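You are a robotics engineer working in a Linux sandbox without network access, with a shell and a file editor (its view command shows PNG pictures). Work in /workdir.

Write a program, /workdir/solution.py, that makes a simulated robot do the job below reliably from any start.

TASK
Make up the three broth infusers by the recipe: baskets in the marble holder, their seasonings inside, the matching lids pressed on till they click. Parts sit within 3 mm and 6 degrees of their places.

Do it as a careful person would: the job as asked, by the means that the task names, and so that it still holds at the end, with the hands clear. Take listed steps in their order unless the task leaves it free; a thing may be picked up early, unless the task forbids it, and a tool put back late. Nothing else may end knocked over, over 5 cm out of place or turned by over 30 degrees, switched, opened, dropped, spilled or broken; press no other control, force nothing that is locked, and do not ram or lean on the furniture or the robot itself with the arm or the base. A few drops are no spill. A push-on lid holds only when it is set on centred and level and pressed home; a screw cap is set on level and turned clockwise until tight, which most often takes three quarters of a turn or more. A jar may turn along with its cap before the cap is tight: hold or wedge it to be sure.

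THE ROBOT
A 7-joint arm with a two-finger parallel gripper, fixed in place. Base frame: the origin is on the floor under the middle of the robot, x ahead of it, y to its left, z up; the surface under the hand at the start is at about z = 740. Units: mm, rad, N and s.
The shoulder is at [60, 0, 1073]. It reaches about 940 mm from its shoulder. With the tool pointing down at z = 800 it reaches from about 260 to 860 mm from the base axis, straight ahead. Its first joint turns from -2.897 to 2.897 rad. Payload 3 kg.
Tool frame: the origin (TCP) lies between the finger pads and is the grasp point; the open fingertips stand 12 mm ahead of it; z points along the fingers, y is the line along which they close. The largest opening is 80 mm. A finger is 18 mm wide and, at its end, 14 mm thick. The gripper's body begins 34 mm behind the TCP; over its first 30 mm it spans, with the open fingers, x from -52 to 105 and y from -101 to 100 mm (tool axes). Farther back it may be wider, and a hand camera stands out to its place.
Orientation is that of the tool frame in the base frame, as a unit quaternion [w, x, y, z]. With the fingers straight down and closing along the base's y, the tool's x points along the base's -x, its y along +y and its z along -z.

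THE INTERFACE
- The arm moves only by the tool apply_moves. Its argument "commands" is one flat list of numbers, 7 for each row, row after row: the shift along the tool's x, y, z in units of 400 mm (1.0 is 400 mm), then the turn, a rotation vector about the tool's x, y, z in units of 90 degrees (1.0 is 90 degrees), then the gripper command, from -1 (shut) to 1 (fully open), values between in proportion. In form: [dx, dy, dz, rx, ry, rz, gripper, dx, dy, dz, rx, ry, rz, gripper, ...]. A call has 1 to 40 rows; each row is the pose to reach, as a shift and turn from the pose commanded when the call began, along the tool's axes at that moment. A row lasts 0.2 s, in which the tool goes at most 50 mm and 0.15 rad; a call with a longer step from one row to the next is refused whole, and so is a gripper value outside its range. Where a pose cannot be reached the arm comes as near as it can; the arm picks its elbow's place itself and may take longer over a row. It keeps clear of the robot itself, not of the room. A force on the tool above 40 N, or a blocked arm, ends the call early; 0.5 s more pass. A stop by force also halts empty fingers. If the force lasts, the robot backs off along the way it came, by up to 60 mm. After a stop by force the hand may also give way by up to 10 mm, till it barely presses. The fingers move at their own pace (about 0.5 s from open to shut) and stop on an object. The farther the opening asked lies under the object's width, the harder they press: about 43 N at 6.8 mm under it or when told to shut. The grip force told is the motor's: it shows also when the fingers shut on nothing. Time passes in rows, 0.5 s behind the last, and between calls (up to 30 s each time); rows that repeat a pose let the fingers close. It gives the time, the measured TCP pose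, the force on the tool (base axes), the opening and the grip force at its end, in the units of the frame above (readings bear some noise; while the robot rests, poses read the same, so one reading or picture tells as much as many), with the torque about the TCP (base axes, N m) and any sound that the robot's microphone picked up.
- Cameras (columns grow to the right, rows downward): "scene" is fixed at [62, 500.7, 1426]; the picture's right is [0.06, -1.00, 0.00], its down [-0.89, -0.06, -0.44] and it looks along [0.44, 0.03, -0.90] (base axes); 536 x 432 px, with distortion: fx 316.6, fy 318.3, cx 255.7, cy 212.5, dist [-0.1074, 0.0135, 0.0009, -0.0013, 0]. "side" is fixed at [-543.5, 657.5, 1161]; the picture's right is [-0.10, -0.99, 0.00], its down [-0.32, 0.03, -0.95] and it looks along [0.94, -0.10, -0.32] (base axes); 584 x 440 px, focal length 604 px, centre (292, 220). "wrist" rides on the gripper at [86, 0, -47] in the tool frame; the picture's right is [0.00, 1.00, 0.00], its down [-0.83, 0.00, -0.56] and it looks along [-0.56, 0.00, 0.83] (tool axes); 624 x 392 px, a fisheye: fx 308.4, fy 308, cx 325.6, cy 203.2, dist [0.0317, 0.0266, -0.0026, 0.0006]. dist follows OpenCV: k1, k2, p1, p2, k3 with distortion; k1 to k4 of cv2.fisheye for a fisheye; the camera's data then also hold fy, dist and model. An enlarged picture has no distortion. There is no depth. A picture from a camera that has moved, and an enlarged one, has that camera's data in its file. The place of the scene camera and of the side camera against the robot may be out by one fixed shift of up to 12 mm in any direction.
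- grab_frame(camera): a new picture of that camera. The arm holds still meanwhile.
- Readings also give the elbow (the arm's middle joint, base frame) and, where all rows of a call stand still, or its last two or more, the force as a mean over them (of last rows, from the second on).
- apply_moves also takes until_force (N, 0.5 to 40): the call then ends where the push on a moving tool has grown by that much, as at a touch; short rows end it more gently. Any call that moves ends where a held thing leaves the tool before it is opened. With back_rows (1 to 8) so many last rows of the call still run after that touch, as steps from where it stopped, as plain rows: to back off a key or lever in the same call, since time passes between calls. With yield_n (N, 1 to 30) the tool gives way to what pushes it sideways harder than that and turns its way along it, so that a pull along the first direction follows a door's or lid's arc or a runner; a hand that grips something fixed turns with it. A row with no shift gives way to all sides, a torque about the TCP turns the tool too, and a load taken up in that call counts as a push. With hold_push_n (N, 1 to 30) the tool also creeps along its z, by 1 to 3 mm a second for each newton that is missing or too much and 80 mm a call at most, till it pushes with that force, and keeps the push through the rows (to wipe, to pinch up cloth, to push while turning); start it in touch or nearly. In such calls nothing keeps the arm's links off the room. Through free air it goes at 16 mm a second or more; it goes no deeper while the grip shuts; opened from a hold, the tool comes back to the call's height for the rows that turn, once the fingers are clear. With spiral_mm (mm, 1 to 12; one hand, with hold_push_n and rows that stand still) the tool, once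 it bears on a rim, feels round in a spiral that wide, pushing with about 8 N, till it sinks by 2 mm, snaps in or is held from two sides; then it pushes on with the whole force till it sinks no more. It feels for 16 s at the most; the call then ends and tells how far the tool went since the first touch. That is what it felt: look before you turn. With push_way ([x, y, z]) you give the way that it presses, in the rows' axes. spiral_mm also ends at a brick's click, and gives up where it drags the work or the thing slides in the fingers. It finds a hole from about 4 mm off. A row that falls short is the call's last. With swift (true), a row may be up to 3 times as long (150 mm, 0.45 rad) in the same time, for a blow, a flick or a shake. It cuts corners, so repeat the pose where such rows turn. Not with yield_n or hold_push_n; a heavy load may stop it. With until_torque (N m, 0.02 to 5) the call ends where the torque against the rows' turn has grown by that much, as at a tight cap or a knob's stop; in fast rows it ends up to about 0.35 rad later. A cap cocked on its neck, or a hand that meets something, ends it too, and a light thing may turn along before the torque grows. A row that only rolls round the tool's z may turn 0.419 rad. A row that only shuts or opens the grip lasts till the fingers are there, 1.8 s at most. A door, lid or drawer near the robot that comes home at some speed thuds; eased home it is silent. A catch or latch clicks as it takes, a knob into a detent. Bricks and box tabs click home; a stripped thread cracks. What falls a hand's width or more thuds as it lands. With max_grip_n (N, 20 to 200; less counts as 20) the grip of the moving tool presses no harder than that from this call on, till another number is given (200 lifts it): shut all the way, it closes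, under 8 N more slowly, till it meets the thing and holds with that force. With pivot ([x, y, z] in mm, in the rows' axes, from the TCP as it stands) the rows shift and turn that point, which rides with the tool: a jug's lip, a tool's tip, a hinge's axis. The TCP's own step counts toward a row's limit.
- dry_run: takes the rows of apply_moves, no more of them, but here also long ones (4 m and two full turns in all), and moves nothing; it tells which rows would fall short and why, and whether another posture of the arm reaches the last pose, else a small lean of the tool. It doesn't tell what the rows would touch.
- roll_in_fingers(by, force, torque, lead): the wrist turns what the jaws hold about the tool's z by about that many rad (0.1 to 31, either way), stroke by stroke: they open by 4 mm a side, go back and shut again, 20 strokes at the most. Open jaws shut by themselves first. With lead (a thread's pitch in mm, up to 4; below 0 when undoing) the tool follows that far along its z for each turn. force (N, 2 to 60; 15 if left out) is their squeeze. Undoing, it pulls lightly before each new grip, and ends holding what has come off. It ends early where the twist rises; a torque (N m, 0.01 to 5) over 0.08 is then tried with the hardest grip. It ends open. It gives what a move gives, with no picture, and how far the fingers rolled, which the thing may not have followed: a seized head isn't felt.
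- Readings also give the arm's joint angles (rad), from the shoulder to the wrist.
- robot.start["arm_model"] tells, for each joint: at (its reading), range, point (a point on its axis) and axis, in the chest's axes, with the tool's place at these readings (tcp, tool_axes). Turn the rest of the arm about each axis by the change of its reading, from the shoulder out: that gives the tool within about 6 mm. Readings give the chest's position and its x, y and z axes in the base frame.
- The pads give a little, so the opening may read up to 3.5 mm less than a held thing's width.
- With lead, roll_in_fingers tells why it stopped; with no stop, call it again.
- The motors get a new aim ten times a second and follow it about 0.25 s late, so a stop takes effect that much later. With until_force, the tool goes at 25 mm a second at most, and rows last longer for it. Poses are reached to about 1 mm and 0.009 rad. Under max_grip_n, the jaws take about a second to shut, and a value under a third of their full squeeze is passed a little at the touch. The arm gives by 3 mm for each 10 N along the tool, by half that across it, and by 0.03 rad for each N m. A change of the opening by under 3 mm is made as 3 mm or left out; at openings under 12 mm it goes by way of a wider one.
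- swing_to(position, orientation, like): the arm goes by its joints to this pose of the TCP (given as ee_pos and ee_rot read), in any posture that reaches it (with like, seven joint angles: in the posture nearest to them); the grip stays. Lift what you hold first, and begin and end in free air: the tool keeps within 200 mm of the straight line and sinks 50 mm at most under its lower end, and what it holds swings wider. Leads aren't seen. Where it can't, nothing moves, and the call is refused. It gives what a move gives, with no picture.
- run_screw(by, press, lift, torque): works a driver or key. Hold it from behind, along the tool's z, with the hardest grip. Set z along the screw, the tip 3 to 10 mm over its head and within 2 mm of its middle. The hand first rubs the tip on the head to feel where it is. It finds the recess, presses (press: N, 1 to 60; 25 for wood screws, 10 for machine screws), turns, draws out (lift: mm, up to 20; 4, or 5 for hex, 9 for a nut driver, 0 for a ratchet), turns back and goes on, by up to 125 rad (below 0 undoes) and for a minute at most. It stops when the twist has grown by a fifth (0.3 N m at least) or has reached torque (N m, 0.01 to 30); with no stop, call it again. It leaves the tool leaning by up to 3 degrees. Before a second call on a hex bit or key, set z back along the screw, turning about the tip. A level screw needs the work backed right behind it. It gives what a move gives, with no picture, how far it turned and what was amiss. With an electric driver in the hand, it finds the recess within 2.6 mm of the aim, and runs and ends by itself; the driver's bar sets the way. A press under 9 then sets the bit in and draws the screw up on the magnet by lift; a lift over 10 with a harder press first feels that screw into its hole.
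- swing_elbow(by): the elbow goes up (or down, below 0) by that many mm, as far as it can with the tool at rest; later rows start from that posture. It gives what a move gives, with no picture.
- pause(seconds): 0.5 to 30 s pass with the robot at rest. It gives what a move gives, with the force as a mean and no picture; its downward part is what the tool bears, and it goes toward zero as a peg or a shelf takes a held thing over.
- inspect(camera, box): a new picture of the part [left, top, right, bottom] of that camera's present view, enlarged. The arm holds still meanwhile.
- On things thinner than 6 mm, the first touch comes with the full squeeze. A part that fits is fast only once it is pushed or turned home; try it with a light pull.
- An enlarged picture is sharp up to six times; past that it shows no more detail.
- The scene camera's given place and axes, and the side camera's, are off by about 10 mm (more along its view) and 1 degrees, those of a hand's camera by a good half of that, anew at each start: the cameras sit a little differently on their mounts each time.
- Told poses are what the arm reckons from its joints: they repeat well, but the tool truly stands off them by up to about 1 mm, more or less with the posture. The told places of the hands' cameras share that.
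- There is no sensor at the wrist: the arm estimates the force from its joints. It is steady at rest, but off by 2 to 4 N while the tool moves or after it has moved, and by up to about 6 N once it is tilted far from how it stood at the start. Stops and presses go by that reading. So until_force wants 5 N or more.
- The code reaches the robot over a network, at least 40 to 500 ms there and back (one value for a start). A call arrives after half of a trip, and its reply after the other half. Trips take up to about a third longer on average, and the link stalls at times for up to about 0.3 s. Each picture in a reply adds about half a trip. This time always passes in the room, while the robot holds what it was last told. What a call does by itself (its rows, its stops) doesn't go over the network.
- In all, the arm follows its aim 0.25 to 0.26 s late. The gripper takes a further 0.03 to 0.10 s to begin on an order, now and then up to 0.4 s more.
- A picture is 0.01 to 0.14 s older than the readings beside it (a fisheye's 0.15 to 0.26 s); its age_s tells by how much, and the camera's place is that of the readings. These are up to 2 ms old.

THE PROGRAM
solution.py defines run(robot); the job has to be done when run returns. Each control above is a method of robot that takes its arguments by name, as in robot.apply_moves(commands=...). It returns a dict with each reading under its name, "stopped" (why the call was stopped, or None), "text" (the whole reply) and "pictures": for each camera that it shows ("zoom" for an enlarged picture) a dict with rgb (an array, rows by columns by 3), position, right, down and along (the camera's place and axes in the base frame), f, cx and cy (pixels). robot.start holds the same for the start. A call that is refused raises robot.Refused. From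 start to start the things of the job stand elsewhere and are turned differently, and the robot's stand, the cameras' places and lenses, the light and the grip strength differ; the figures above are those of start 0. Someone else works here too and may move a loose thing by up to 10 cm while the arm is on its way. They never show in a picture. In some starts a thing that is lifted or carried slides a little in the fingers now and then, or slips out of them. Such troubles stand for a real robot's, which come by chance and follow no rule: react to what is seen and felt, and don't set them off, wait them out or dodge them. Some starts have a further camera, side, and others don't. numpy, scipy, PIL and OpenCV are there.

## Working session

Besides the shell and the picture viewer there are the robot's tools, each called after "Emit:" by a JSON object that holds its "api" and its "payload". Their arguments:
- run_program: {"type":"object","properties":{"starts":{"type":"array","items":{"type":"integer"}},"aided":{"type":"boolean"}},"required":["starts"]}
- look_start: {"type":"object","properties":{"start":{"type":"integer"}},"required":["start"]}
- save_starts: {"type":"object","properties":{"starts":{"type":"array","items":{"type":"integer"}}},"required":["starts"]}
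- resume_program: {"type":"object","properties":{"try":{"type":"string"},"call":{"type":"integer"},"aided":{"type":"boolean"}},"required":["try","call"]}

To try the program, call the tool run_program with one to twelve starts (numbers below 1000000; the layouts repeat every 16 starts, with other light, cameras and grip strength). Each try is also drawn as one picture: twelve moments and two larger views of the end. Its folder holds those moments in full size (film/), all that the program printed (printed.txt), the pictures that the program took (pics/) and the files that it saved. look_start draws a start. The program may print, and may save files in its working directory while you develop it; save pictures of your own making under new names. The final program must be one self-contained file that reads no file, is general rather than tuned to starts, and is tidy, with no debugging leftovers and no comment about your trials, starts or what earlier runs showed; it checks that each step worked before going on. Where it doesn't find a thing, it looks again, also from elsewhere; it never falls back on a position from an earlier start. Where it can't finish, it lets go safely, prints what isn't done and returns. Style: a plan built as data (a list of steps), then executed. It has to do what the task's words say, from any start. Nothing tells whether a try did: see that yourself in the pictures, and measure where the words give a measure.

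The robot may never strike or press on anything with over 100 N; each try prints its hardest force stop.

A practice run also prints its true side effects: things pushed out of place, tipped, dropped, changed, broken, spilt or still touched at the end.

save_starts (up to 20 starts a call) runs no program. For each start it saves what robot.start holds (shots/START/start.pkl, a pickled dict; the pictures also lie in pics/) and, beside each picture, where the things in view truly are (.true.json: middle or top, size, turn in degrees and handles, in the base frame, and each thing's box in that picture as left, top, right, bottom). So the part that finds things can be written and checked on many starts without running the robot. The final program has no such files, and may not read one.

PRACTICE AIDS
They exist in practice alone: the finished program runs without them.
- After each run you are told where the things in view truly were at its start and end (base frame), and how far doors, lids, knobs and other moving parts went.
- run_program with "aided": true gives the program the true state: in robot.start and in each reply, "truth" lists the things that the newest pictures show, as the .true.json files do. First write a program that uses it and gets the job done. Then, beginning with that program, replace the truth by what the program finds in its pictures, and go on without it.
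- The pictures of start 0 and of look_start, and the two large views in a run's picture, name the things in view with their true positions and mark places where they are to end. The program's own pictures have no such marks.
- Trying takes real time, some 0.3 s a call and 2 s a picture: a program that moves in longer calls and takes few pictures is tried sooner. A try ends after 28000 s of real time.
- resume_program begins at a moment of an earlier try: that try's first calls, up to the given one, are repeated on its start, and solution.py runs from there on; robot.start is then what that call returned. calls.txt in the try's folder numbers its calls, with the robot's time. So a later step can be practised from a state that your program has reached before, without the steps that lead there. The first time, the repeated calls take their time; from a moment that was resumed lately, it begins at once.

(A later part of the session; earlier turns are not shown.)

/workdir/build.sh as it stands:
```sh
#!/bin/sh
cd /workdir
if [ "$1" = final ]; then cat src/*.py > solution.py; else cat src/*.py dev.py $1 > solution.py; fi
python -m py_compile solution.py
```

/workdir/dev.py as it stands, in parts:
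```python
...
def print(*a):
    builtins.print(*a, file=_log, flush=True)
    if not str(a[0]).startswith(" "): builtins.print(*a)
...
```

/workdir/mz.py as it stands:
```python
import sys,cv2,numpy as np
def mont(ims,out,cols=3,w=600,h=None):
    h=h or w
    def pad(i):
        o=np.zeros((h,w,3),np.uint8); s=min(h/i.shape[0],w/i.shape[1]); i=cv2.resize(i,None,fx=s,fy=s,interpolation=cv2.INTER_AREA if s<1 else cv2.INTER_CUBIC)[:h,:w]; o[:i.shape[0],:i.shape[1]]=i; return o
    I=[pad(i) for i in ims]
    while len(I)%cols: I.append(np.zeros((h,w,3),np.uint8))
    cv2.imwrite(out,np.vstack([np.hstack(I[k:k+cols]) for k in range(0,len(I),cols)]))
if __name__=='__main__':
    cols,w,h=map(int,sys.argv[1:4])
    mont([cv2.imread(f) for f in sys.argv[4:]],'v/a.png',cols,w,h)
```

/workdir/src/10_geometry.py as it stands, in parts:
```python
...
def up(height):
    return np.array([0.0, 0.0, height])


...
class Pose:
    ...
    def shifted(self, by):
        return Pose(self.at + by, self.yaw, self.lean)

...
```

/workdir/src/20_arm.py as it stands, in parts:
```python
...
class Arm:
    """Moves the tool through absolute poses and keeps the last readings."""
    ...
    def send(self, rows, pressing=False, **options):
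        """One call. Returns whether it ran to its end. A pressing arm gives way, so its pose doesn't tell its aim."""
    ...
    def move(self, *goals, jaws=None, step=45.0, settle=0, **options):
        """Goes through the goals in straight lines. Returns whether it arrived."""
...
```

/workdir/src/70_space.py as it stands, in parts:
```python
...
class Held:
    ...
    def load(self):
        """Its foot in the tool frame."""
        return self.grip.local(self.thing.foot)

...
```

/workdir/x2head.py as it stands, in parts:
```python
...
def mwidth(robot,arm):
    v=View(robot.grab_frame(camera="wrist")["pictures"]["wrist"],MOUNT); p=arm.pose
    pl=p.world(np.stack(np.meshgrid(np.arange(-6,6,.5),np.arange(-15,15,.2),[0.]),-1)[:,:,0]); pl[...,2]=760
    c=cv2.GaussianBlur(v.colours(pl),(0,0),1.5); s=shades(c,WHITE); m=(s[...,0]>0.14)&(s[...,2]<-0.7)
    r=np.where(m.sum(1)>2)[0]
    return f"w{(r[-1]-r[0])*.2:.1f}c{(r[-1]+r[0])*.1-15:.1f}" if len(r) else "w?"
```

```bash
cd /workdir && cat dev.py dv.py x2head.py x2.py lg.sh; ls runs
```

```text
# ---------------------------------------------------------------- DEV ONLY
import pickle, time as _t, traceback
_send, _look, _run, _carry_out = Arm.send, Cook.look, run, Cook.carry_out
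_log = open("log.txt", "w"); _n = [0]; _shots = []; _step = [""]
import builtins
def print(*a):
    builtins.print(*a, file=_log, flush=True)
    if not str(a[0]).startswith(" "): builtins.print(*a)
def _dsend(self, rows, **o):
    ok = _send(self, rows, **o); r = self.reply; _n[0] += 1
    extra = [l for l in r["text"].split("\n") if any(w in l.lower() for w in ("sound", "click", "reach", "stop", "heard", "short", "thud"))]
    print(" ", _n[0], f"t{r['time']:.0f}", len(rows), o, f"j{self.jaws:.0f}", np.round(r["ee_pos"], 1), "err", np.round(r["ee_pos"] - rows[-1].at, 1), f"y{self.aim.yaw - azimuth(self.aim.at):.2f} l{np.linalg.norm(self.aim.lean):.2f} o{r['opening']:.1f} g{r['grasp_force']:.0f}", np.round(r["wrist_force"]), np.round(r["joint angles"], 1), *extra)
    return ok
def _dlook(self):
    v = _look(self); _n[0] += 1
    _shots.append(dict(n=_n[0], step=_step[0], pic=v.picture, mount=self.mount, white=self.white, pose=(self.arm.pose.at, self.arm.pose.yaw, self.arm.pose.lean), opening=self.arm.opening))
    print(" ", _n[0], "look", len(_shots) - 1)
    return v
def _dcarry(self, step):
    _step[0] = str(step); print("  ==", step, f"cpu {_t.process_time():.0f}")
    _state[0] = self
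    return _carry_out(self, step)
_state = [None]
_elbow = Arm.raise_elbow
def _delbow(self):
    r0 = self.reply; _elbow(self); r = self.reply
    if r is not r0:
        _n[0] += 1; print(" ", _n[0], "elbow", f"t{r['time']:.0f}", np.round(r["ee_pos"] - np.array(r0["ee_pos"]), 1), np.round(r0["elbow"]), np.round(r["elbow"]), np.round(r["joint angles"], 1), r["stopped"])
Arm.raise_elbow = _delbow
Arm.send, Cook.look, Cook.carry_out = _dsend, _dlook, _dcarry
def run(robot):
    try: _run(robot)
    finally:
        c = _state[0]; d = {}
        if c:
            f = lambda s: s and (s.frame.origin, s.frame.angle, s.u, s.v)
            d = dict(holder=f(c.room.holder), card=f(c.room.card), board=f(c.room.board), clutter=c.room.clutter.data)
        for e in _shots: e["pic"] = {**e["pic"], "rgb": cv2.imencode(".png", e["pic"]["rgb"])[1]}
        pickle.dump(dict(shots=_shots, **d), open("log.pkl", "wb"))
import glob,json,pickle
for f in sorted(glob.glob('/workdir/src/*.py')): exec(compile(open(f).read(),f,'exec'))
from mz import mont
np.set_printoptions(precision=2,suppress=True,linewidth=170)
def loadpic(f):
    p=json.load(open(f[:-4]+'.json')); p={k:(np.array(v) if isinstance(v,list) else v) for k,v in p.items()}; p['rgb']=cv2.imread(f)[...,::-1].copy(); return p
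def u8(c,g=1.0): return np.clip(np.nan_to_num(c)*g,0,255).astype('u1')[...,::-1].copy()
def truth(s): return json.load(open(f'/workdir/shots/{s%16}/pics/000_scene.true.json'))['things']
def loadrun(d):
    L=pickle.load(open(f'/workdir/runs/{d}/log.pkl','rb'))
    for e in L['shots']: e['pic']['rgb']=cv2.imdecode(e['pic']['rgb'],1)
    return L
def shotview(L,k,hide=True):
    e=L['shots'][k]; v=View(e['pic'],e['mount']); pose=Pose(*e['pose'])
    if hide and e['mount'].any():
        for p in finger_points(e['opening'],10.0): v.hide(pose.world(p))
    return v,pose,e
def mkroom(L):
    S=lambda t: t and Slab(Frame(t[0],t[1]),t[2],t[3])
    r=Room(S(L['holder']).frame); r.card=S(L['card']); r.board=S(L['board']); r.clutter=cKDTree(L['clutter']); return r
def dots(im,px,col,z=2):
    for p in px: cv2.circle(im,(int(round((p[0]+.5)*z)),int(round((p[1]+.5)*z))),1,col,-1)
def big(v,z=2,g=1.3,raw=True): return cv2.resize(u8(v.picture['rgb'].astype('f4') if raw else v.rgb,g),None,fx=z,fy=z,interpolation=cv2.INTER_CUBIC)
def old_board_views():
    cal=pickle.load(open('/workdir/cal6.pkl','rb'))
    for s in (2,3,4,6,9,10):
        L={e['tag']:e for e in pickle.load(open(f'/workdir/runs/006_start{s}/log.pkl','rb'))}; m,o,a=cal[s]; H=Frame(o,a)
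        V={t:View(e['pic'],m) for t,e in L.items() if 'dist' in e['pic']}
        for t,v in V.items():
            for P in finger_points(80): v.hide(Pose(*L[t]['aim']).world(P))
        w=np.median([np.nanmedian(V[t+'f'].colours(H.world([[[u,v,0] for u in (-132,-46,46,132) for v in range(-28,40,4)]])),(0,1)) for t in ('c0','c1','c2','c3','c4','c5')],0)
        for tag in ('bd','bn'): yield s,tag,V[tag],w,H
def garlic(s): return np.array([t['centre'] for t in truth(s) if 'clove' in t['name']][0])
MOUNT=np.array([-0.2893227407985933, 0.7982564474884175, 3.539151515051474, 1.68148947463816, -2.1272947908761513, -1.2168272374522975]); WHITE=np.array([124.9501953125, 119.11181640625, 107.607421875])
def mwidth(robot,arm):
    v=View(robot.grab_frame(camera="wrist")["pictures"]["wrist"],MOUNT); p=arm.pose
    pl=p.world(np.stack(np.meshgrid(np.arange(-6,6,.5),np.arange(-15,15,.2),[0.]),-1)[:,:,0]); pl[...,2]=760
    c=cv2.GaussianBlur(v.colours(pl),(0,0),1.5); s=shades(c,WHITE); m=(s[...,0]>0.14)&(s[...,2]<-0.7)
    r=np.where(m.sum(1)>2)[0]
    return f"w{(r[-1]-r[0])*.2:.1f}c{(r[-1]+r[0])*.1-15:.1f}" if len(r) else "w?"
MOUNT=np.array([-0.2893227407985933, 0.7982564474884175, 3.539151515051474, 1.68148947463816, -2.1272947908761513, -1.2168272374522975]); WHITE=np.array([124.9501953125, 119.11181640625, 107.607421875])
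def mwidth(robot,arm):
    v=View(robot.grab_frame(camera="wrist")["pictures"]["wrist"],MOUNT); p=arm.pose
    pl=p.world(np.stack(np.meshgrid(np.arange(-6,6,.5),np.arange(-15,15,.2),[0.]),-1)[:,:,0]); pl[...,2]=760
    c=cv2.GaussianBlur(v.colours(pl),(0,0),1.5); s=shades(c,WHITE); m=(s[...,0]>0.14)&(s[...,2]<-0.7)
    r=np.where(m.sum(1)>2)[0]
    return f"w{(r[-1]-r[0])*.2:.1f}c{(r[-1]+r[0])*.1-15:.1f}" if len(r) else "w?"
def centre(robot,arm):
    v=View(robot.grab_frame(camera="wrist")["pictures"]["wrist"],MOUNT); p=arm.pose
    pl=p.world(np.stack(np.meshgrid(np.arange(-6,6,.5),np.arange(-22,22,.1),[0.]),-1)[:,:,0]); pl[...,2]=760
    c=cv2.GaussianBlur(v.colours(pl),(0,0),1.5); s=shades(c,WHITE); m=(s[...,0]>0.14)&(s[...,2]<-0.7)
    r=np.where(m.sum(1)>2)[0]
    return (p.at+((r[-1]+r[0])*.05-22)*p.axes[:,1])@Y
def run(robot):
    global Y
    arm=Arm(robot); arm.jaws=38; p0=arm.pose; Y=p0.axes[:,1]; b=30.0; side=[1]
    def at(c): return p0.shifted((c-p0.at@Y)*Y)
    arm.move(p0,jaws=56)
    c=[centre(robot,arm)]
    def trial(a,how):
        side[0]=1 if c[0]<p0.at@Y else -1
        g=at(c[0]-0.5+side[0]*(b-20.4)/2-side[0]*0.0)
        arm.move(g,jaws=a,settle=2); y0=arm.pose.at@Y; t=arm.reply['time']; o0=arm.opening
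        arm.jaws=b; how(); o=arm.opening; dt=arm.reply['time']-t
        arm.move(at(c[0]),jaws=56,settle=1); c[0]=centre(robot,arm)
        low=20.4+2*abs(y0-(c[0]-0.5))
        return f"{a-b:.0f}:{(c[0]-0.5-y0)*side[0]*2-20.4+b if 0 else b-low:.1f}/{o-b:.1f}"+('L' if dt>1.48 else '')
    still=lambda:arm.send([arm.aim])
    moving=lambda:arm.send([arm.aim.shifted(up(1)),arm.aim])
    for name,how in (('still',still),('moving',moving)):
        builtins.print(name,*[trial(b+s,how) for s in (4,4,5,6,7,8,9,10,11,12,13,14,15,16,17,18,19,20,21,22,23,24)])
    arm.send([arm.aim],max_grip_n=20.)
    builtins.print('limited',*[trial(b+s,still) for s in (4,4,5,6,7,8,9,10,11,12,13,14,15,16,17,18,19,20,21,22,23,24)])
#!/bin/sh
# lg.sh RUN 'from' 'to' : condensed log
sed -n "/$2/,/$3/p" runs/$1/log.txt | sed -e 's/\] \[[-0-9. ]*\]\( stopped.*\| heard.*\|\)$/]\1/' -e "s/{'until_force': \([0-9]*\).0}/uf\1/" -e "s/{'max_grip_n': \([0-9]*\).0}/mg\1/" -e 's/ {} / /' -e 's/  */ /g' -e 's/; the commanded.*//' | cut -c1-150 | head -${4:-40}
002_start0
003_start0
004_start0
005_start0
006_start1
006_start10
006_start11
006_start12
006_start2
006_start3
006_start4
006_start5
006_start6
006_start7
006_start8
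006_start9
007_start0
008_start0
009_start0
010_start0
011_start0
012_start0
013_start0
014_start0
015_start0
016_start0
016_start1
016_start2
017_start1
017_start2
017_start4
017_start5
018_start4
019_start4
020_start2
021_start1
021_start11
021_start13
021_start14
022_start11
022_start13
022_start14
022_start2
023_start13
024_start13
025_start13
026_start13
027_start13
028_start13
029_start13
```

```bash
cd /workdir && for r in 023 024 025 026 027 028 029; do echo "== $r"; cut -c1-900 runs/${r}_start13/printed.txt | head -14; done
```

```text
== 023
free 38 18 18.0 18.0 18.0 18.0 18.0 18.0 18.0 18.0 18.0 18.0 18.0 18.0 18.0 18.0 18.0 18.0 18.0 18.0 18.0 18.0 18.0 18.0 18.0 18.0 18.0 18.0 18.0 18.0 18.0 18.0
free 22.5 18.5 18.7 18.7 18.7 18.7 18.7 18.7 18.7 18.7 18.7 18.7 18.7 18.7 18.7 18.7 18.7 18.7 18.7 18.7 18.7 18.7 18.7 18.7 18.7 18.7 18.7 18.7 18.7 18.7 18.7 18.7
mush 23.5 19.8 20.2/1 20.2/1 19.4/0 19.4/0 19.4/0 19.4/0 19.4/0 19.4/0
mush 23 19.2 19.4/0 19.4/0 19.4/0 19.4/0 19.4/0 19.4/0 19.4/0 19.4/0
mush 23 18.6 18.4/0 18.4/0 18.4/0 18.4/0 18.4/0 18.4/0 18.4/0 18.4/0
mush 22.5 18 18.4/0 18.4/0 18.4/0 18.4/0 18.4/0 18.4/0 18.4/0 18.4/0
mush 38 18.6 18.4/0 18.4/0 18.4/0 18.4/0 18.4/0 18.4/0 18.4/0 18.4/0
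mush 38 18 18.4/0 18.4/0 18.4/0 18.4/0 18.4/0 18.4/0 18.4/0 18.4/0 18.4/0 18.4/0 18.4/0 18.4/0
mush 22 17.4 17.3/0 17.3/0 17.3/0 17.3/0 17.3/0 17.3/0
mush 22 16.8 16.6/1 16.6/0 16.6/0 16.9/0 16.9/0 16.9/0
mush 22 16.2 16.2/2 16.2/1 16.6/0 16.6/0 15.8/0 15.8/0
== 024
time: 445.4
ee_pos: [102.8, 711.7, 766.1]
ee_rot: [-0.001, 0.997, 0.079, 0.0]
wrist_force: [0.5, -1.2, -2.9]
mean force: [0.59, -1.21, -2.48]
torque: [0.41, 0.04, -0.14]
opening: 36.7
grasp_force: 0.1
joint angles: [1.45, 0.927, 0.073, 1.464, -0.086, 0.75, -1.744]
elbow: [90.1, 300.9, 1196.9]
joints
== 025
mush 26 22 22.0/0.0/1.6 22.0/0.0/1.1 22.0/0.1/1.6 22.0/0.0/1.5 22.0/0.1/1.5 22.0/0.1/1.5 22.0/0.1/1.1 22.0/0.0/1.5 22.0/0.2/1.1 22.0/0.0/1.1 22.0/0.1/1.7 22.0/0.0/1.6
mush 25 21.2 20.9/0.1/1.5 20.9/0.1/1.6 20.9/0.0/1.5 20.9/0.1/1.0 20.9/0.0/1.5 20.9/0.0/1.1 20.9/0.1/1.6 20.9/0.2/1.6 20.9/0.2/1.6 20.9/0.1/1.5 20.9/0.0/1.0 20.9/0.1/1.1
mush 25 20.7 20.9/0.0/1.2 20.9/0.0/1.2 20.9/0.1/1.3 20.9/0.0/1.3 20.9/0.1/1.1 20.9/0.1/1.3 20.9/0.0/1.0 20.9/0.2/1.1 20.9/0.0/1.3 20.9/0.0/1.4 20.9/0.0/1.2 20.9/0.1/1.0
mush 24.5 20.3 20.2/0.9/1.1 20.2/0.6/1.1 20.2/0.4/1.5 20.2/0.2/1.1 20.2/0.6/1.5 20.5/0.5/1.1 20.5/0.5/1.1 20.5/0.0/1.2 20.5/0.0/1.1 20.5/0.0/1.1 20.5/0.1/1.1 20.5/0.1/1.2 20.5/0.2/1.2 20.5/0.0/1.3
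mush 24 20.0 20.5/0.1/1.1 20.5/0.1/1.3 20.5/0.1/1.3 20.5/0.0/1.3 20.5/0.1/1.1 20.5/0.0/1.3 20.5/0.0/1.2 20.5/0.1/1.2 20.5/0.1/1.2 20.5/0.1/1.1 20.5/0.1/1.0 20.5/0.1/1.2 20.5/0.0/1.2 20.5/0.1/1.1
mush 24 19.7 19.8/1.3/1.4 19.4/0.0/1.6 19.4/0.0/1.5 19.4/0.1/1.6 19.4/0.0/1.6 19.4/0.1/1.5 19.4/0.1/1.0 19.4/0.0/1.5 19.4/0.1/1.0 19.4/0.0/1.6 19.4/0.0/1.5 19.4/0.2/1.1 19.4/0.0/1.6 19.4/0.0/1.1
== 026
mush 38 19.8 19.4 0.0L 0.0 0.1 0.0 0.1 0.1 0.1 0.0 0.2 0.0 0.1 0.0 0.1 0.1 0.0 0.1 0.0 0.0 0.1 0.2
mush 38 19.5 19.4 0.2 0.1 0.0 0.1 0.0 0.0 0.1 0.0 0.1 0.1 0.0 0.2 0.0 0.0 0.0 0.1L 0.1 0.1 0.0 0.1
== 027
19.8 0 19.8/0.0 20.2/1.0 0N dz-0.1 20.2/0.3
19.8 0 20.2/0.0 20.2/0.3 1N dz0.6 20.2/0.4
19.8 0.7 20.2/0.1 20.2/0.1 3N dz0.4 20.2/0.1
19.8 -1.4 20.2/0.2 20.2/0.7 1N dz0.9 20.2/0.1
19.4 0 19.4/0.1 19.4/0.0 1N dz0.1 19.4/0.1
19.4 0 19.4/0.1 19.4/0.0 -0N dz0.0 19.4/0.1
19.4 0.7 19.4/0.0 19.4/0.1 0N dz-0.1 19.4/0.0
19.4 -1.4 19.4/0.0 19.4/0.1 2N dz-0.5 19.4/0.0
19.0 0 18.7/0.2 18.7/0.1 1N dz0.3 18.7/0.0
19.0 0 18.7/0.1 18.7/0.0 1N dz0.3 18.7/0.0
19.0 0.7 18.7/0.0 18.7/0.0 1N dz0.5 18.7/0.1
19.0 -1.4 18.7/0.1 18.7/0.1 1N dz-0.2 18.7/0.1
18.6 0 18.7/0.1 18.7/0.2 -2N dz0.5 18.7/0.0
18.6 0 18.7/0.0 18.7/0.0 1N dz0.4 18.7/0.1
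== 028
first w19.6c0.6
38 23 L..... w19.8c0.5 L..... w19.8c0.5 L..... w19.6c0.4 L..... w19.8c0.5 L..... w19.6c0.6
38 22 L..... w19.8c0.5 L..... w19.8c0.5 L..... w19.6c0.4 L...L. w19.8c0.5 L..... w19.8c0.5
38 21.2 L..... w19.6c0.6 L..... w19.8c0.5 L..... w19.8c0.5 L..... w19.8c0.5 L..... w19.8c0.5
== 029
still 4:1.3/-0.1L 4:1.5/-0.1 5:0.4/-0.1 6:-0.4/-0.1 7:-0.3/-0.1 8:-0.2/-0.1 9:1.7/-0.1 10:0.1/-0.1 11:0.6/-0.1 12:-0.4/-0.1 13:0.3/-0.1 14:-0.3/-0.1 15:0.1/-0.1 16:1.2/-0.1 17:2.0/-0.1 18:0.8/-0.1 19:1.4/-0.1 20:1.3/-0.1 21:-0.1/-0.1 22:0.8/-0.1 23:1.0/-0.1 24:0.8/-0.1
moving 4:3.0/-0.1 4:0.5/-0.1 5:0.6/-0.1 6:0.3/-0.1 7:1.1/-0.1 8:-0.2/-0.1 9:0.2/-0.1 10:0.5/-0.1 11:1.2/-0.1 12:-1.6/-0.1 13:1.1/-0.1 14:-0.5/-0.1 15:1.1/-0.1 16:0.9/-0.1 17:1.8/-0.1 18:0.5/-0.1 19:1.9/-0.1 20:0.3/-0.1 21:2.4/-0.1 22:0.1/-0.1 23:0.4/-0.1L 24:1.0/-0.1
limited 4:1.1/-0.5 4:-0.0/1.7 5:-0.0/-0.5 6:-0.8/1.7 7:-0.4/-0.1 8:-0.2/0.2 9:0.6/2.4 10:0.1/-0.5L 11:0.9/-0.1 12:0.1/0.2 13:0.9/-0.5L 14:-0.2/-0.1L 15:-0.9/-0.1L 16:-0.1/0.2L 17:0.3/1.3L 18:0.7/0.2L 19:1.1/-0.5L 20:0.6/2.0L 21:0.4/2.0L 22:0.3/2.0L 23:1.8/0.2L 24:1.0/0.2L
```

```bash
cd /workdir && for r in 017_start5 021_start1 022_start14 022_start2 022_start13; do echo "== $r"; ./lg.sh $r 'add the mushroom' 'add the carrot' 30 | grep -v look | grep -E " j(1[0-9]|2[0-9]) " | head -6 | cut -c1-110; done
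cat > x4.py <<'EOF'
def run(robot):
    arm=Arm(robot); arm.jaws=38; p0=arm.pose; P=builtins.print
    arm.move(p0.shifted(up(60)),settle=1); p1=arm.aim
    k=[0]
    def probe(a,b,base):
        arm.jaws=a; arm.send([base]); t=arm.reply['time']
        arm.jaws=b; arm.send([base.shifted(up(1.5))]); r=arm.reply
        return f"{a:.0f}:{r['opening']:.1f}/{r['grasp_force']:.0f}/{r['time']-t:.1f}"
    P('free',*[probe(a,20.0,p1) for a in list(range(24,81,2))])
    P('free',*[probe(a,20.0,p1) for a in list(range(25,81,2))])
    arm.send([arm.aim],max_grip_n=20.)
    P('lim',*[probe(a,20.0,p1) for a in list(range(24,60,2))])
EOF
./build.sh x4.py
```

```text
== 017_start5
 200 t417 1 mg20 j18 [115.7 660.4 765.9] err [ 0. -0.1 -0.1] y1.81 l0.00 o18.7 g3 [0. 1. 2.]
 201 t418 1 j24 [115.7 660.5 765.9] err [0. 0.1 0. ] y1.81 l0.00 o23.8 g0 [1. 1. 2.]
 202 t419 1 mg20 j17 [115.7 660.5 765.8] err [ 0. 0. -0.1] y1.81 l0.00 o17.6 g8 [0. 1. 2.]
 203 t420 4 j17 [115.8 659.6 811.3] err [ 0.1 -0.5 0.1] y1.81 l0.00 o17.6 g7 [-0. 1. 0.]
 204 t426 24 j17 [492.5 529.3 837.4] err [ 1.2 3.1 -0.2] y2.41 l0.00 o17.6 g7 [-1. 1. 2.]
 205 t428 6 uf8 j17 [492.5 529.2 819.8] err [1.2 3. 0.2] y2.41 l0.00 o17.6 g8 [-0. 1. 2.]
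== 021_start1
 195 t410 1 j18 [593.8 412.6 765.7] err [ 0. -0.1 0. ] y1.86 l0.01 o19.0 g4 [-1. 1. -2.]
 196 t412 4 j18 [593.6 414.1 811.2] err [-0.5 0.9 0. ] y1.85 l0.01 o19.0 g4 [ 1. 2. -2.]
 197 t418 24 j18 [720.3 25.3 836.8] err [ 0.6 -0.4 -0.8] y2.47 l0.00 o19.0 g4 [ 0. 2. -2.]
 198 t420 6 uf8 j18 [720. 26.3 819.8] err [0.3 0.6 0.2] y2.48 l0.00 o19.0 g4 [ 0. 1. -0.]
== 022_start14
 199 t404 1 j18 [587.2 429.7 766.7] err [0. 0.1 0.2] y1.84 l0.01 o18.5 g7 [-3. 1. 0.]
 200 t405 4 j18 [586.8 429.1 810.7] err [-0.4 -0.7 -0.5] y1.83 l0.00 o18.5 g8 [-1. 1. -1.]
 201 t411 24 j18 [717.6 25.3 838.5] err [-1.9 -0.1 1. ] y2.47 l0.00 o18.5 g7 [-2. 1. -1.]
 202 t413 6 uf8 j18 [719.9 25.3 819.7] err [ 0.4 -0.1 0.2] y2.48 l0.00 o18.5 g7 [-0. 1. 1.]
== 022_start2
 217 t434 1 j18 [577.2 421.6 766.4] err [0. 0. 0.] y1.83 l0.00 o18.8 g4 [-0. -1. 0.]
 218 t435 4 j18 [577.5 421.8 810.8] err [ 0. 0.1 -0.4] y1.83 l0.00 o18.8 g5 [-1. 0. 1.]
 219 t441 25 j18 [719.7 25.4 839.7] err [0.8 0.6 2.1] y2.47 l0.01 o18.8 g4 [-1. -0. 0.]
 220 t443 7 uf8 j18 [719.6 24.7 819.3] err [ 0.7 -0.1 -0.3] y2.48 l0.01 o18.8 g4 [-1. -1. 0.]
== 022_start13
 200 t447 1 j18 [103. 711.5 766.1] err [0. 0. 0.] y1.79 l0.00 o17.6 g2 [ 1. -1. -3.] stopped in row 1: the hel
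 201 t448 2 j18 [102.8 711.6 786.3] err [-0.2 0.1 0.2] y1.79 l0.00 o18.4 g0 [-1. 0. -1.]
 202 t450 4 j18 [102.6 711.5 811. ] err [ 0.2 0. -0.2] y1.79 l0.00 o18.4 g0 [ 1. -1. -2.]
 214 t472 1 j18 [102.7 711.7 766.3] err [0.1 0. 0.1] y1.79 l0.00 o17.6 g0 [ 2. -2. -1.]
 215 t473 1 j25 [102.6 711.7 766.3] err [-0.1 0. 0. ] y1.79 l0.00 o24.8 g0 [ 2. -2. -1.]
 216 t474 1 j16 [102.6 711.7 766.3] err [0. 0. 0.] y1.79 l0.00 o16.9 g0 [ 2. -2. -1.]
```

Emit:
{"api": "resume_program", "payload": {"try": "022_start13", "call": 199}}

```text
start 13: the program ran to its end; ended at 658 s after 152 calls; force stops 0; side effects: none; picture: runs/030_start13/film.png
truly, at the start (base frame, mm): yellow infuser basket middle [568.0, 440.0, 767.0], turned -42.0 degrees; bouillon cube middle [226.0, 854.0, 759.0], turned -78.0 degrees; ginger chunk middle [205.0, 772.0, 760.0], turned -65.0 degrees; lime chunk middle [183.0, 690.0, 761.0], turned -52.0 degrees; spring onion chunk middle [71.0, 763.0, 760.0], turned -39.0 degrees; red infuser basket middle [637.0, 488.0, 767.0], turned -52.0 degrees; bouillon cube middle [256.0, 802.0, 759.0], turned -76.0 degrees; small peeled clove middle [123.0, 793.0, 760.0], turned -63.0 degrees; lemongrass chunk middle [131.0, 659.0, 759.0], turned -50.0 degrees; red cherry pepper middle [235.0, 720.0, 760.0], turned -37.0 degrees; green infuser basket middle [527.0, 373.0, 767.0], turned -44.0 degrees; bouillon cube middle [287.0, 750.0, 759.0], turned -74.0 degrees; carrot chunk middle [153.0, 741.0, 759.0], turned -61.0 degrees; mushroom cap middle [101.0, 711.0, 760.0], turned -48.0 degrees; small shallot middle [174.0, 823.0, 760.0], turned -85.0 degrees; yellow infuser lid middle [741.0, 555.0, 755.0], turned -65.0 degrees
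truly, at the end (base frame, mm): yellow infuser basket middle [370.0, 656.0, 777.0], turned -42.0 degrees; ginger chunk middle [369.0, 665.0, 777.0], turned -124.0 degrees; spring onion chunk middle [377.0, 645.0, 762.0], turned 19.0 degrees; red infuser basket middle [436.0, 592.0, 777.0], turned -49.0 degrees; bouillon cube middle [450.0, 591.0, 761.0], turned -147.0 degrees; green infuser basket middle [501.0, 527.0, 777.0], turned -44.0 degrees; bouillon cube middle [511.0, 524.0, 761.0], turned -61.0 degrees; carrot chunk middle [153.0, 741.0, 759.0], turned -61.0 degrees; mushroom cap middle [101.0, 711.0, 760.0], turned -48.0 degrees; yellow infuser lid middle [741.0, 555.0, 755.0], turned -65.0 degrees; red infuser lid middle [457.0, 269.0, 755.0], turned -76.0 degrees; green infuser lid middle [668.0, 375.0, 755.0], turned -40.0 degrees; black prep board middle [170.0, 751.0, 746.0], turned -60.0 degrees; carrying handle middle [89.0, 895.0, 795.0], turned -45.0 degrees; green fork tip middle [-21.0, 913.0, 749.0], turned -45.0 degrees; white fork tip middle [-56.0, 948.0, 749.0], turned -45.0 degrees
free 24:19.8/0/1.5 26:19.8/0/1.2 28:19.8/0/1.5 30:19.8/0/1.6 32:19.8/0/1.5 34:19.8/0/1.6 36:19.8/0/1.5 38:19.8/0/1.5 40:19.8/0/1.5 42:19.8/0/1.1 44:19.8/0/1.6 46:19.8/0/1.5 48:19.8/0/1.6 50:19.8/0/1.6 52:19.8/0/1.6 54:19.8/0/1.5 56:19.8/0/1.6 58:19.8/0/1.2 60:19.8/0/1.6 62:20.2/0/1.5 64:20.2/0/1.6 66:20.2/0/1.5 68:20.2/0/1.6 70:20.2/0/1.0 72:20.5/0/1.1 74:19.4/0/1.5 76:20.5/0/1.6 78:20.2/0/1.6 80:20.2/0/1.6
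free 25:20.2/0/1.1 27:20.2/0/1.1 29:20.2/0/1.1 31:20.2/0/1.3 33:20.2/0/1.5 35:20.2/0/1.6 37:20.2/0/1.5 39:20.2/0/1.1 41:20.2/0/1.5 43:20.2/0/1.1 45:20.2/0/1.7 47:20.2/0/1.5 49:20.2/0/1.6 51:20.2/0/1.0 53:20.2/0/1.6 55:20.2/0/1.1 57:20.2/0/1.5 59:20.2/0/1.0 61:20.2/0/1.1 63:20.2/0/1.5 65:19.8/0/1.1 67:19.8/0/1.5 69:20.2/0/1.5 71:20.2/0/1.7 73:20.5/0/1.6 75:20.2/0/1.5 77:19.8/0/1.5 79:19.8/0/1.6
lim 24:19.8/0/1.6 26:20.2/0/1.5 28:20.5/0/1.5 30:19.8/0/1.5 32:19.8/0/1.6 34:19.8/0/1.6 36:20.2/0/1.6 38:26.3/0/1.1 40:19.4/0/1.6 42:25.6/0/1.2 44:31.7/0/1.1 46:22.0/0/1.5 48:25.9/0/1.6 50:28.4/0/1.5 52:33.1/0/1.5 54:41.8/0/1.1 56:32.0/0/1.7 58:42.1/0/1.3
```

```bash
cd /workdir && cat x2head.py > x4.py && cat >> x4.py <<'EOF'
def run(robot):
    arm=Arm(robot); arm.jaws=38; p0=arm.pose; P=builtins.print
    def trial(a,b):
        arm.jaws=b; arm.send([arm.aim]); r=arm.reply; s='!' if r['stopped'] else ''
        arm.jaws=a; arm.send([arm.aim]); s+='?' if arm.reply['stopped'] else ''
        return r['grasp_force'],r['opening'],s
    P(mwidth(robot,arm))
    for b in (20.4,20.2,20.0,19.8,19.6,19.3,19.0):
        R=[trial(32,b) for _ in range(36)]
        P(b,' '.join(f"{f*10:.0f}{s}" for f,o,s in R),'o',sorted({o for f,o,s in R}),mwidth(robot,arm))
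        if b<20.1 and np.mean([f for f,o,s in R[-6:]])<0.2 and float(mwidth(robot,arm)[1:5])<19: break
EOF
./build.sh x4.py
```

```text
(no output)
```

Emit:
{"api": "resume_program", "payload": {"try": "022_start13", "call": 199}}

```text
start 13: the program ran to its end; ended at 814 s after 295 calls; force stops 0; side effects: inf mushroom broken; picture: runs/031_start13/film.png
truly, at the start (base frame, mm): yellow infuser basket middle [568.0, 440.0, 767.0], turned -42.0 degrees; bouillon cube middle [226.0, 854.0, 759.0], turned -78.0 degrees; ginger chunk middle [205.0, 772.0, 760.0], turned -65.0 degrees; lime chunk middle [183.0, 690.0, 761.0], turned -52.0 degrees; spring onion chunk middle [71.0, 763.0, 760.0], turned -39.0 degrees; red infuser basket middle [637.0, 488.0, 767.0], turned -52.0 degrees; bouillon cube middle [256.0, 802.0, 759.0], turned -76.0 degrees; small peeled clove middle [123.0, 793.0, 760.0], turned -63.0 degrees; lemongrass chunk middle [131.0, 659.0, 759.0], turned -50.0 degrees; red cherry pepper middle [235.0, 720.0, 760.0], turned -37.0 degrees; green infuser basket middle [527.0, 373.0, 767.0], turned -44.0 degrees; bouillon cube middle [287.0, 750.0, 759.0], turned -74.0 degrees; carrot chunk middle [153.0, 741.0, 759.0], turned -61.0 degrees; mushroom cap middle [101.0, 711.0, 760.0], turned -48.0 degrees; small shallot middle [174.0, 823.0, 760.0], turned -85.0 degrees; yellow infuser lid middle [741.0, 555.0, 755.0], turned -65.0 degrees
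truly, at the end (base frame, mm): yellow infuser basket middle [370.0, 656.0, 777.0], turned -42.0 degrees; ginger chunk middle [369.0, 665.0, 777.0], turned -124.0 degrees; spring onion chunk middle [377.0, 645.0, 762.0], turned 19.0 degrees; red infuser basket middle [436.0, 592.0, 777.0], turned -49.0 degrees; bouillon cube middle [450.0, 591.0, 761.0], turned -147.0 degrees; green infuser basket middle [501.0, 527.0, 777.0], turned -44.0 degrees; bouillon cube middle [511.0, 524.0, 761.0], turned -61.0 degrees; carrot chunk middle [153.0, 741.0, 759.0], turned -61.0 degrees; mushroom cap middle [101.0, 711.0, 760.0], turned -48.0 degrees; yellow infuser lid middle [741.0, 555.0, 755.0], turned -65.0 degrees; red infuser lid middle [457.0, 269.0, 755.0], turned -76.0 degrees; green infuser lid middle [668.0, 375.0, 755.0], turned -40.0 degrees; black prep board middle [170.0, 751.0, 746.0], turned -60.0 degrees; carrying handle middle [89.0, 895.0, 795.0], turned -45.0 degrees; green fork tip middle [-21.0, 913.0, 749.0], turned -45.0 degrees; white fork tip middle [-56.0, 948.0, 749.0], turned -45.0 degrees
w19.6c0.6
20.4 1 1 1 1 2 0 0 1 0 2 1 1 0 0 1 1 1 1 1 1 0 1 0 1 1 0 1 0 0 0 0 0 0 0 1 1 o [20.9] w19.8c0.5
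20.2 5 4 5 5 4 1 2 1 1 1 1 1 0 1 1 0 0 2 1 1 0 0 1 1 0 0 0 0 0 0 1 0 1 0 1 1 o [20.2, 20.5] w19.6c0.4
20.0 0 1 0 0 1 1 1 1 0 1 1 0 0 0 0 1 1 0 0 1 0 1 2 0 0 1 1 0 1 1 0 1 0 0 1 0 o [20.5] w19.8c0.3
19.8 13 7 4 7 0 1 0 0 0 2 0 1 2 0 1 1 0 0 0 1 1 0 1 0 0 0 0 1 0 0 1 1 1 1 0 0 o [19.4, 19.8, 20.2] w16.0c0.2
```

```bash
cd /workdir && cat x2head.py > x4.py && cat >> x4.py <<'EOF'
def run(robot):
    arm=Arm(robot); arm.jaws=38; p0=arm.pose; P=builtins.print
    def trial(a,b):
        arm.jaws=a; arm.send([arm.aim]); s='?' if arm.reply['stopped'] else ''
        arm.jaws=b; arm.send([arm.aim]); r=arm.reply; s+='!' if r['stopped'] else ''
        return r['grasp_force'],r['opening'],s
    arm.move(p0.shifted(up(40)),settle=1)
    out=[]
    for d in (0.3,0.6,1,1.4,1.8,2.2,2.6,3.0,3.4):
        arm.move(arm.aim,jaws=40); arm.move(arm.aim,jaws=22); o=arm.opening; arm.move(arm.aim,jaws=22-d); out.append(f"{d}:{o-arm.opening:.1f}")
    P('plain small',*out)
    arm.move(arm.aim,jaws=38); arm.move(p0,step=8,settle=1)
    arm.send([arm.aim],max_grip_n=20.)
    P(mwidth(robot,arm))
    for a,b in ((38,19.3),(25,19.3),(30,18.7),(24,18.7),(38,18.3)):
        R=[trial(a,b) for _ in range(24)]
        arm.move(arm.aim,jaws=38); w=mwidth(robot,arm)
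        P(a,b,' '.join(f"{f*10:.0f}{s}" for f,o,s in R),'o',sorted({o for f,o,s in R}),w)
        if float(w[1:5])<18.5: break
EOF
./build.sh x4.py
```

```text
(no output)
```

Emit:
{"api": "resume_program", "payload": {"try": "022_start13", "call": 199}}

```text
start 13: the program ran to its end; ended at 560 s after 82 calls; force stops 0; side effects: inf mushroom broken; picture: runs/032_start13/film.png
truly, at the start (base frame, mm): yellow infuser basket middle [568.0, 440.0, 767.0], turned -42.0 degrees; bouillon cube middle [226.0, 854.0, 759.0], turned -78.0 degrees; ginger chunk middle [205.0, 772.0, 760.0], turned -65.0 degrees; lime chunk middle [183.0, 690.0, 761.0], turned -52.0 degrees; spring onion chunk middle [71.0, 763.0, 760.0], turned -39.0 degrees; red infuser basket middle [637.0, 488.0, 767.0], turned -52.0 degrees; bouillon cube middle [256.0, 802.0, 759.0], turned -76.0 degrees; small peeled clove middle [123.0, 793.0, 760.0], turned -63.0 degrees; lemongrass chunk middle [131.0, 659.0, 759.0], turned -50.0 degrees; red cherry pepper middle [235.0, 720.0, 760.0], turned -37.0 degrees; green infuser basket middle [527.0, 373.0, 767.0], turned -44.0 degrees; bouillon cube middle [287.0, 750.0, 759.0], turned -74.0 degrees; carrot chunk middle [153.0, 741.0, 759.0], turned -61.0 degrees; mushroom cap middle [101.0, 711.0, 760.0], turned -48.0 degrees; small shallot middle [174.0, 823.0, 760.0], turned -85.0 degrees; yellow infuser lid middle [741.0, 555.0, 755.0], turned -65.0 degrees
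truly, at the end (base frame, mm): yellow infuser basket middle [370.0, 656.0, 777.0], turned -42.0 degrees; ginger chunk middle [369.0, 665.0, 777.0], turned -124.0 degrees; spring onion chunk middle [377.0, 645.0, 762.0], turned 19.0 degrees; red infuser basket middle [436.0, 592.0, 777.0], turned -49.0 degrees; bouillon cube middle [450.0, 591.0, 761.0], turned -147.0 degrees; green infuser basket middle [501.0, 527.0, 777.0], turned -44.0 degrees; bouillon cube middle [511.0, 524.0, 761.0], turned -61.0 degrees; carrot chunk middle [153.0, 741.0, 759.0], turned -61.0 degrees; mushroom cap middle [101.0, 711.0, 760.0], turned -47.0 degrees; yellow infuser lid middle [741.0, 555.0, 755.0], turned -65.0 degrees; red infuser lid middle [457.0, 269.0, 755.0], turned -76.0 degrees; green infuser lid middle [668.0, 375.0, 755.0], turned -40.0 degrees; black prep board middle [170.0, 751.0, 746.0], turned -60.0 degrees; carrying handle middle [89.0, 895.0, 795.0], turned -45.0 degrees; green fork tip middle [-21.0, 913.0, 749.0], turned -45.0 degrees; white fork tip middle [-56.0, 948.0, 749.0], turned -45.0 degrees
plain small 0.3:0.0 0.6:0.0 1:0.0 1.4:0.0 1.8:0.0 2.2:3.3 2.6:3.3 3.0:3.3 3.4:3.3
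w19.6c0.0
38 19.3 18 1 0 1 0 1 0 0 0 1 1 1 1 0 0 1 1 0 1 1 1 1 1 1 o [19.1, 19.4, 21.6, 22.0] w15.8c-0.1
```

```bash
cd /workdir && grep -n "mushroom" runs/0[12]*/printed.txt | head -12 | cut -c1-160; cat > x4.py <<'EOF'
def run(robot):
    arm=Arm(robot); arm.jaws=38; p0=arm.pose; P=builtins.print
    def trial(a,b):
        arm.jaws=b; arm.send([arm.aim]); r=arm.reply; s='!' if r['stopped'] else ''
        arm.jaws=a; arm.send([arm.aim]); s+='?' if arm.reply['stopped'] else ''
        return r['grasp_force'],r['opening'],s
    for b in (21,20.6,20.3,20.0,19.5,19,18.5,18):
        R=[trial(32,b) for _ in range(6 if b>20.1 else 20)]
        P(b,' '.join(f"{f*10:.0f}{s}" for f,o,s in R),'o',' '.join(f"{(o-b)*10:.0f}" for f,o,s in R))
        if b<19.6 and np.mean([f for f,o,s in R[-4:]])<0.2: break
EOF
./build.sh x4.py
```

```text
runs/010_start0/printed.txt:14:Not done: add the mushroom of the green infuser.
runs/011_start0/printed.txt:18:Not done: add the mushroom of the green infuser.
runs/016_start1/printed.txt:14:Not done: add the mushroom of the green infuser.
runs/016_start2/printed.txt:18:Not done: add the mushroom of the green infuser.
runs/017_start1/printed.txt:15:Not done: add the mushroom of the green infuser.
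runs/017_start4/printed.txt:3:Could not add the mushroom of the green infuser: stopped in row 1: the held thing left the tool; the commanded pose is now the mea
runs/021_start11/printed.txt:19:Not done: add the mushroom of the green infuser.
runs/021_start14/printed.txt:14:Not done: add the mushroom of the green infuser.
runs/022_start11/printed.txt:19:Not done: add the mushroom of the green infuser.
runs/022_start13/printed.txt:1:Could not add the mushroom of the green infuser: stopped in row 1: the held thing left the tool; the commanded pose is now the me
runs/022_start13/printed.txt:2:Could not add the mushroom of the green infuser: the mushroom is not in the fingers.
runs/022_start13/printed.txt:3:Could not add the mushroom of the green infuser: the mushroom is not in the fingers.
```

Emit:
{"api": "resume_program", "payload": {"try": "022_start14", "call": 198}}

```text
start 14: the program ran to its end; ended at 520 s after 116 calls; force stops 0; side effects: inf mushroom broken; picture: runs/033_start14/film.png
truly, at the start (base frame, mm): yellow infuser basket middle [728.0, -88.0, 767.0], turned -110.0 degrees; bouillon cube middle [769.0, 481.0, 759.0], turned -111.0 degrees; ginger chunk middle [706.0, 424.0, 760.0], turned -98.0 degrees; lime chunk middle [643.0, 367.0, 761.0], turned -85.0 degrees; spring onion chunk middle [589.0, 490.0, 760.0], turned -72.0 degrees; red infuser basket middle [814.0, -97.0, 767.0], turned -87.0 degrees; bouillon cube middle [766.0, 421.0, 759.0], turned -109.0 degrees; small peeled clove middle [649.0, 487.0, 760.0], turned -96.0 degrees; lemongrass chunk middle [583.0, 371.0, 759.0], turned -83.0 degrees; red cherry pepper middle [702.0, 364.0, 760.0], turned -70.0 degrees; green infuser basket middle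 [526.0, -6.0, 767.0], turned -100.0 degrees; bouillon cube middle [762.0, 361.0, 759.0], turned -107.0 degrees; carrot chunk middle [646.0, 427.0, 759.0], turned -94.0 degrees; mushroom cap middle [586.0, 431.0, 760.0], turned -81.0 degrees; small shallot middle [709.0, 484.0, 760.0], turned -118.0 degrees; yellow infuser lid middle [905.0, -110.0, 755.0], turned -82.0 degrees
truly, at the end (base frame, mm): yellow infuser basket middle [725.0, 202.0, 777.0], turned -110.0 degrees; bouillon cube middle [735.0, 202.0, 761.0], turned -109.0 degrees; ginger chunk middle [736.0, 213.0, 777.0], turned -180.0 degrees; lime chunk middle [717.0, 214.0, 768.0], turned -102.0 degrees; spring onion chunk middle [723.0, 188.0, 762.0], turned -36.0 degrees; red infuser basket middle [726.0, 110.0, 777.0], turned -87.0 degrees; bouillon cube middle [735.0, 102.0, 761.0], turned -176.0 degrees; small peeled clove middle [742.0, 119.0, 769.0], turned -148.0 degrees; lemongrass chunk middle [722.0, 125.0, 762.0], turned 12.0 degrees; red cherry pepper middle [710.0, 102.0, 765.0], turned -96.0 degrees; green infuser basket middle [727.0, 18.0, 777.0], turned -101.0 degrees; bouillon cube middle [739.0, 27.0, 761.0], turned 103.0 degrees; carrot chunk middle [646.0, 427.0, 759.0], turned -94.0 degrees; mushroom cap middle [586.0, 431.0, 760.0], turned -82.0 degrees; small shallot middle [716.0, 11.0, 763.0], turned -178.0 degrees; yellow infuser lid middle [905.0, -110.0, 755.0], turned -82.0 degrees
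21 0 0 0 0 0 2 o 4 4 4 4 4 4
20.6 2 0 1 0 0 1 o -3 -3 -3 -3 -3 -3
20.3 0 0 1 1 0 1 o 0 0 0 0 0 0
20.0 0 1 0 0 0 0 0 0 1 1 2 0 0 0 0 0 1 0 0 0 o 3 3 3 3 3 3 3 3 3 3 3 3 3 3 3 3 3 3 3 3
19.5 16 60 1 1 0 1 2 0 0 1 2 1 1 0 1 0 0 1 0 0 o 3 -8 5 5 5 5 5 5 5 5 5 5 5 5 5 5 5 5 5 5
```

```bash
cd /workdir && cat > x4.py <<'EOF'
def run(robot):
    arm=Arm(robot); arm.jaws=38; p0=arm.pose; P=builtins.print
    def trial(a,b):
        arm.jaws=b; arm.send([arm.aim]); r=arm.reply; s='!' if r['stopped'] else ''
        arm.send([arm.aim]); r2=arm.reply; s+='#' if r2['stopped'] else ''
        arm.jaws=a; arm.send([arm.aim]); s+='?' if arm.reply['stopped'] else ''
        return f"{r['grasp_force']:.1f}/{r['opening']:.1f},{r2['grasp_force']:.1f}/{r2['opening']:.1f}{s}",r2['grasp_force']
    for b in (18,17.5,18.5):
        R=[]
        for _ in range(20):
            R.append(trial(38,b))
            if len(R)>2 and max(f for s,f in R[-2:])<0.4: break
        P(b,*[s for s,f in R])
        if len(R)<20: break
EOF
./build.sh x4.py
```

```text
(no output)
```

Emit:
{"api": "resume_program", "payload": {"try": "022_start14", "call": 198}}

```text
start 14: the program ran to its end; ended at 415 s after 12 calls; force stops 0; side effects: inf mushroom broken; picture: runs/034_start14/film.png
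truly, at the start (base frame, mm): yellow infuser basket middle [728.0, -88.0, 767.0], turned -110.0 degrees; bouillon cube middle [769.0, 481.0, 759.0], turned -111.0 degrees; ginger chunk middle [706.0, 424.0, 760.0], turned -98.0 degrees; lime chunk middle [643.0, 367.0, 761.0], turned -85.0 degrees; spring onion chunk middle [589.0, 490.0, 760.0], turned -72.0 degrees; red infuser basket middle [814.0, -97.0, 767.0], turned -87.0 degrees; bouillon cube middle [766.0, 421.0, 759.0], turned -109.0 degrees; small peeled clove middle [649.0, 487.0, 760.0], turned -96.0 degrees; lemongrass chunk middle [583.0, 371.0, 759.0], turned -83.0 degrees; red cherry pepper middle [702.0, 364.0, 760.0], turned -70.0 degrees; green infuser basket middle [526.0, -6.0, 767.0], turned -100.0 degrees; bouillon cube middle [762.0, 361.0, 759.0], turned -107.0 degrees; carrot chunk middle [646.0, 427.0, 759.0], turned -94.0 degrees; mushroom cap middle [586.0, 431.0, 760.0], turned -81.0 degrees; small shallot middle [709.0, 484.0, 760.0], turned -118.0 degrees; yellow infuser lid middle [905.0, -110.0, 755.0], turned -82.0 degrees
truly, at the end (base frame, mm): yellow infuser basket middle [725.0, 202.0, 777.0], turned -110.0 degrees; red infuser basket middle [726.0, 110.0, 777.0], turned -87.0 degrees; green infuser basket middle [727.0, 18.0, 777.0], turned -101.0 degrees; carrot chunk middle [646.0, 427.0, 759.0], turned -94.0 degrees; mushroom cap middle [586.0, 431.0, 760.0], turned -83.0 degrees; yellow infuser lid middle [905.0, -110.0, 755.0], turned -82.0 degrees; red infuser lid middle [606.0, -112.0, 755.0], turned -91.0 degrees; green infuser lid middle [689.0, -186.0, 755.0], turned -103.0 degrees; black prep board middle [666.0, 426.0, 746.0], turned -93.0 degrees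; carrying handle middle [696.0, 570.0, 795.0], turned -90.0 degrees; green fork tip middle [631.0, 660.0, 749.0], turned -90.0 degrees; white fork tip middle [631.0, 710.0, 749.0], turned -90.0 degrees; red fork tip middle [631.0, 760.0, 749.0], turned -90.0 degrees; marble holder middle [711.0, 110.0, 755.0], turned -90.0 degrees; blue fork tip middle [643.0, 810.0, 749.0], turned -90.0 degrees; fork block middle [750.0, 785.0, 821.0], turned -90.0 degrees
18 7.2/18.5,7.4/18.5 5.2/18.7,5.2/18.7 1.9/17.6,0.0/18.4! 0.0/18.4,0.0/18.4
```

```bash
cd /workdir && python - <<'EOF'
import json
for s in (13,14,1):
    for t in json.load(open(f'shots/{s}/pics/000_scene.true.json'))['things']:
        if 'mush' in t['name']: print(t)
EOF
cat > x4.py <<'EOF'
def run(robot):
    arm=Arm(robot); arm.jaws=38; p0=arm.pose; P=builtins.print
    t=arm.reply['time']; r=robot.dry_run(commands=[0.]*7); P(sorted(r), r.get('time'), t)
    def trial(a,b):
        t=arm.reply['time']
        arm.jaws=b; arm.send([p0.shifted(up(1.2))]); r=arm.reply; s='!' if r['stopped'] else ''
        arm.send([p0]); r2=arm.reply; s+='#' if r2['stopped'] else ''
        arm.jaws=a; arm.send([p0]); s+='?' if arm.reply['stopped'] else ''
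        return f"{r['grasp_force']:.1f}/{r['opening']:.1f},{r2['grasp_force']:.1f}/{r2['opening']:.1f}{s}",r2['grasp_force']
    for b in (19.2,18.5):
        R=[]
        for _ in range(20):
            R.append(trial(38,b))
            if len(R)>2 and max(f for s,f in R[-2:])<0.4: break
        P(b,*[s for s,f in R])
        if len(R)<20: break
EOF
./build.sh x4.py
```

```text
{'name': 'mushroom cap', 'centre': [101.0, 711.0, 760.0], 'size': [21.0, 21.0, 16.0], 'yaw': -48.0, 'tilt': 0, 'foot_top_z': [752.0, 767.0], 'box': [222, 329, 231, 339]}
{'name': 'mushroom cap', 'centre': [586.0, 431.0, 760.0], 'size': [21.0, 21.0, 16.0], 'yaw': -81.0, 'tilt': 0, 'foot_top_z': [752.0, 767.0]}
{'name': 'mushroom cap', 'centre': [593.0, 414.0, 760.0], 'size': [21.0, 21.0, 16.0], 'yaw': -74.0, 'tilt': 0, 'foot_top_z': [752.0, 767.0]}
```

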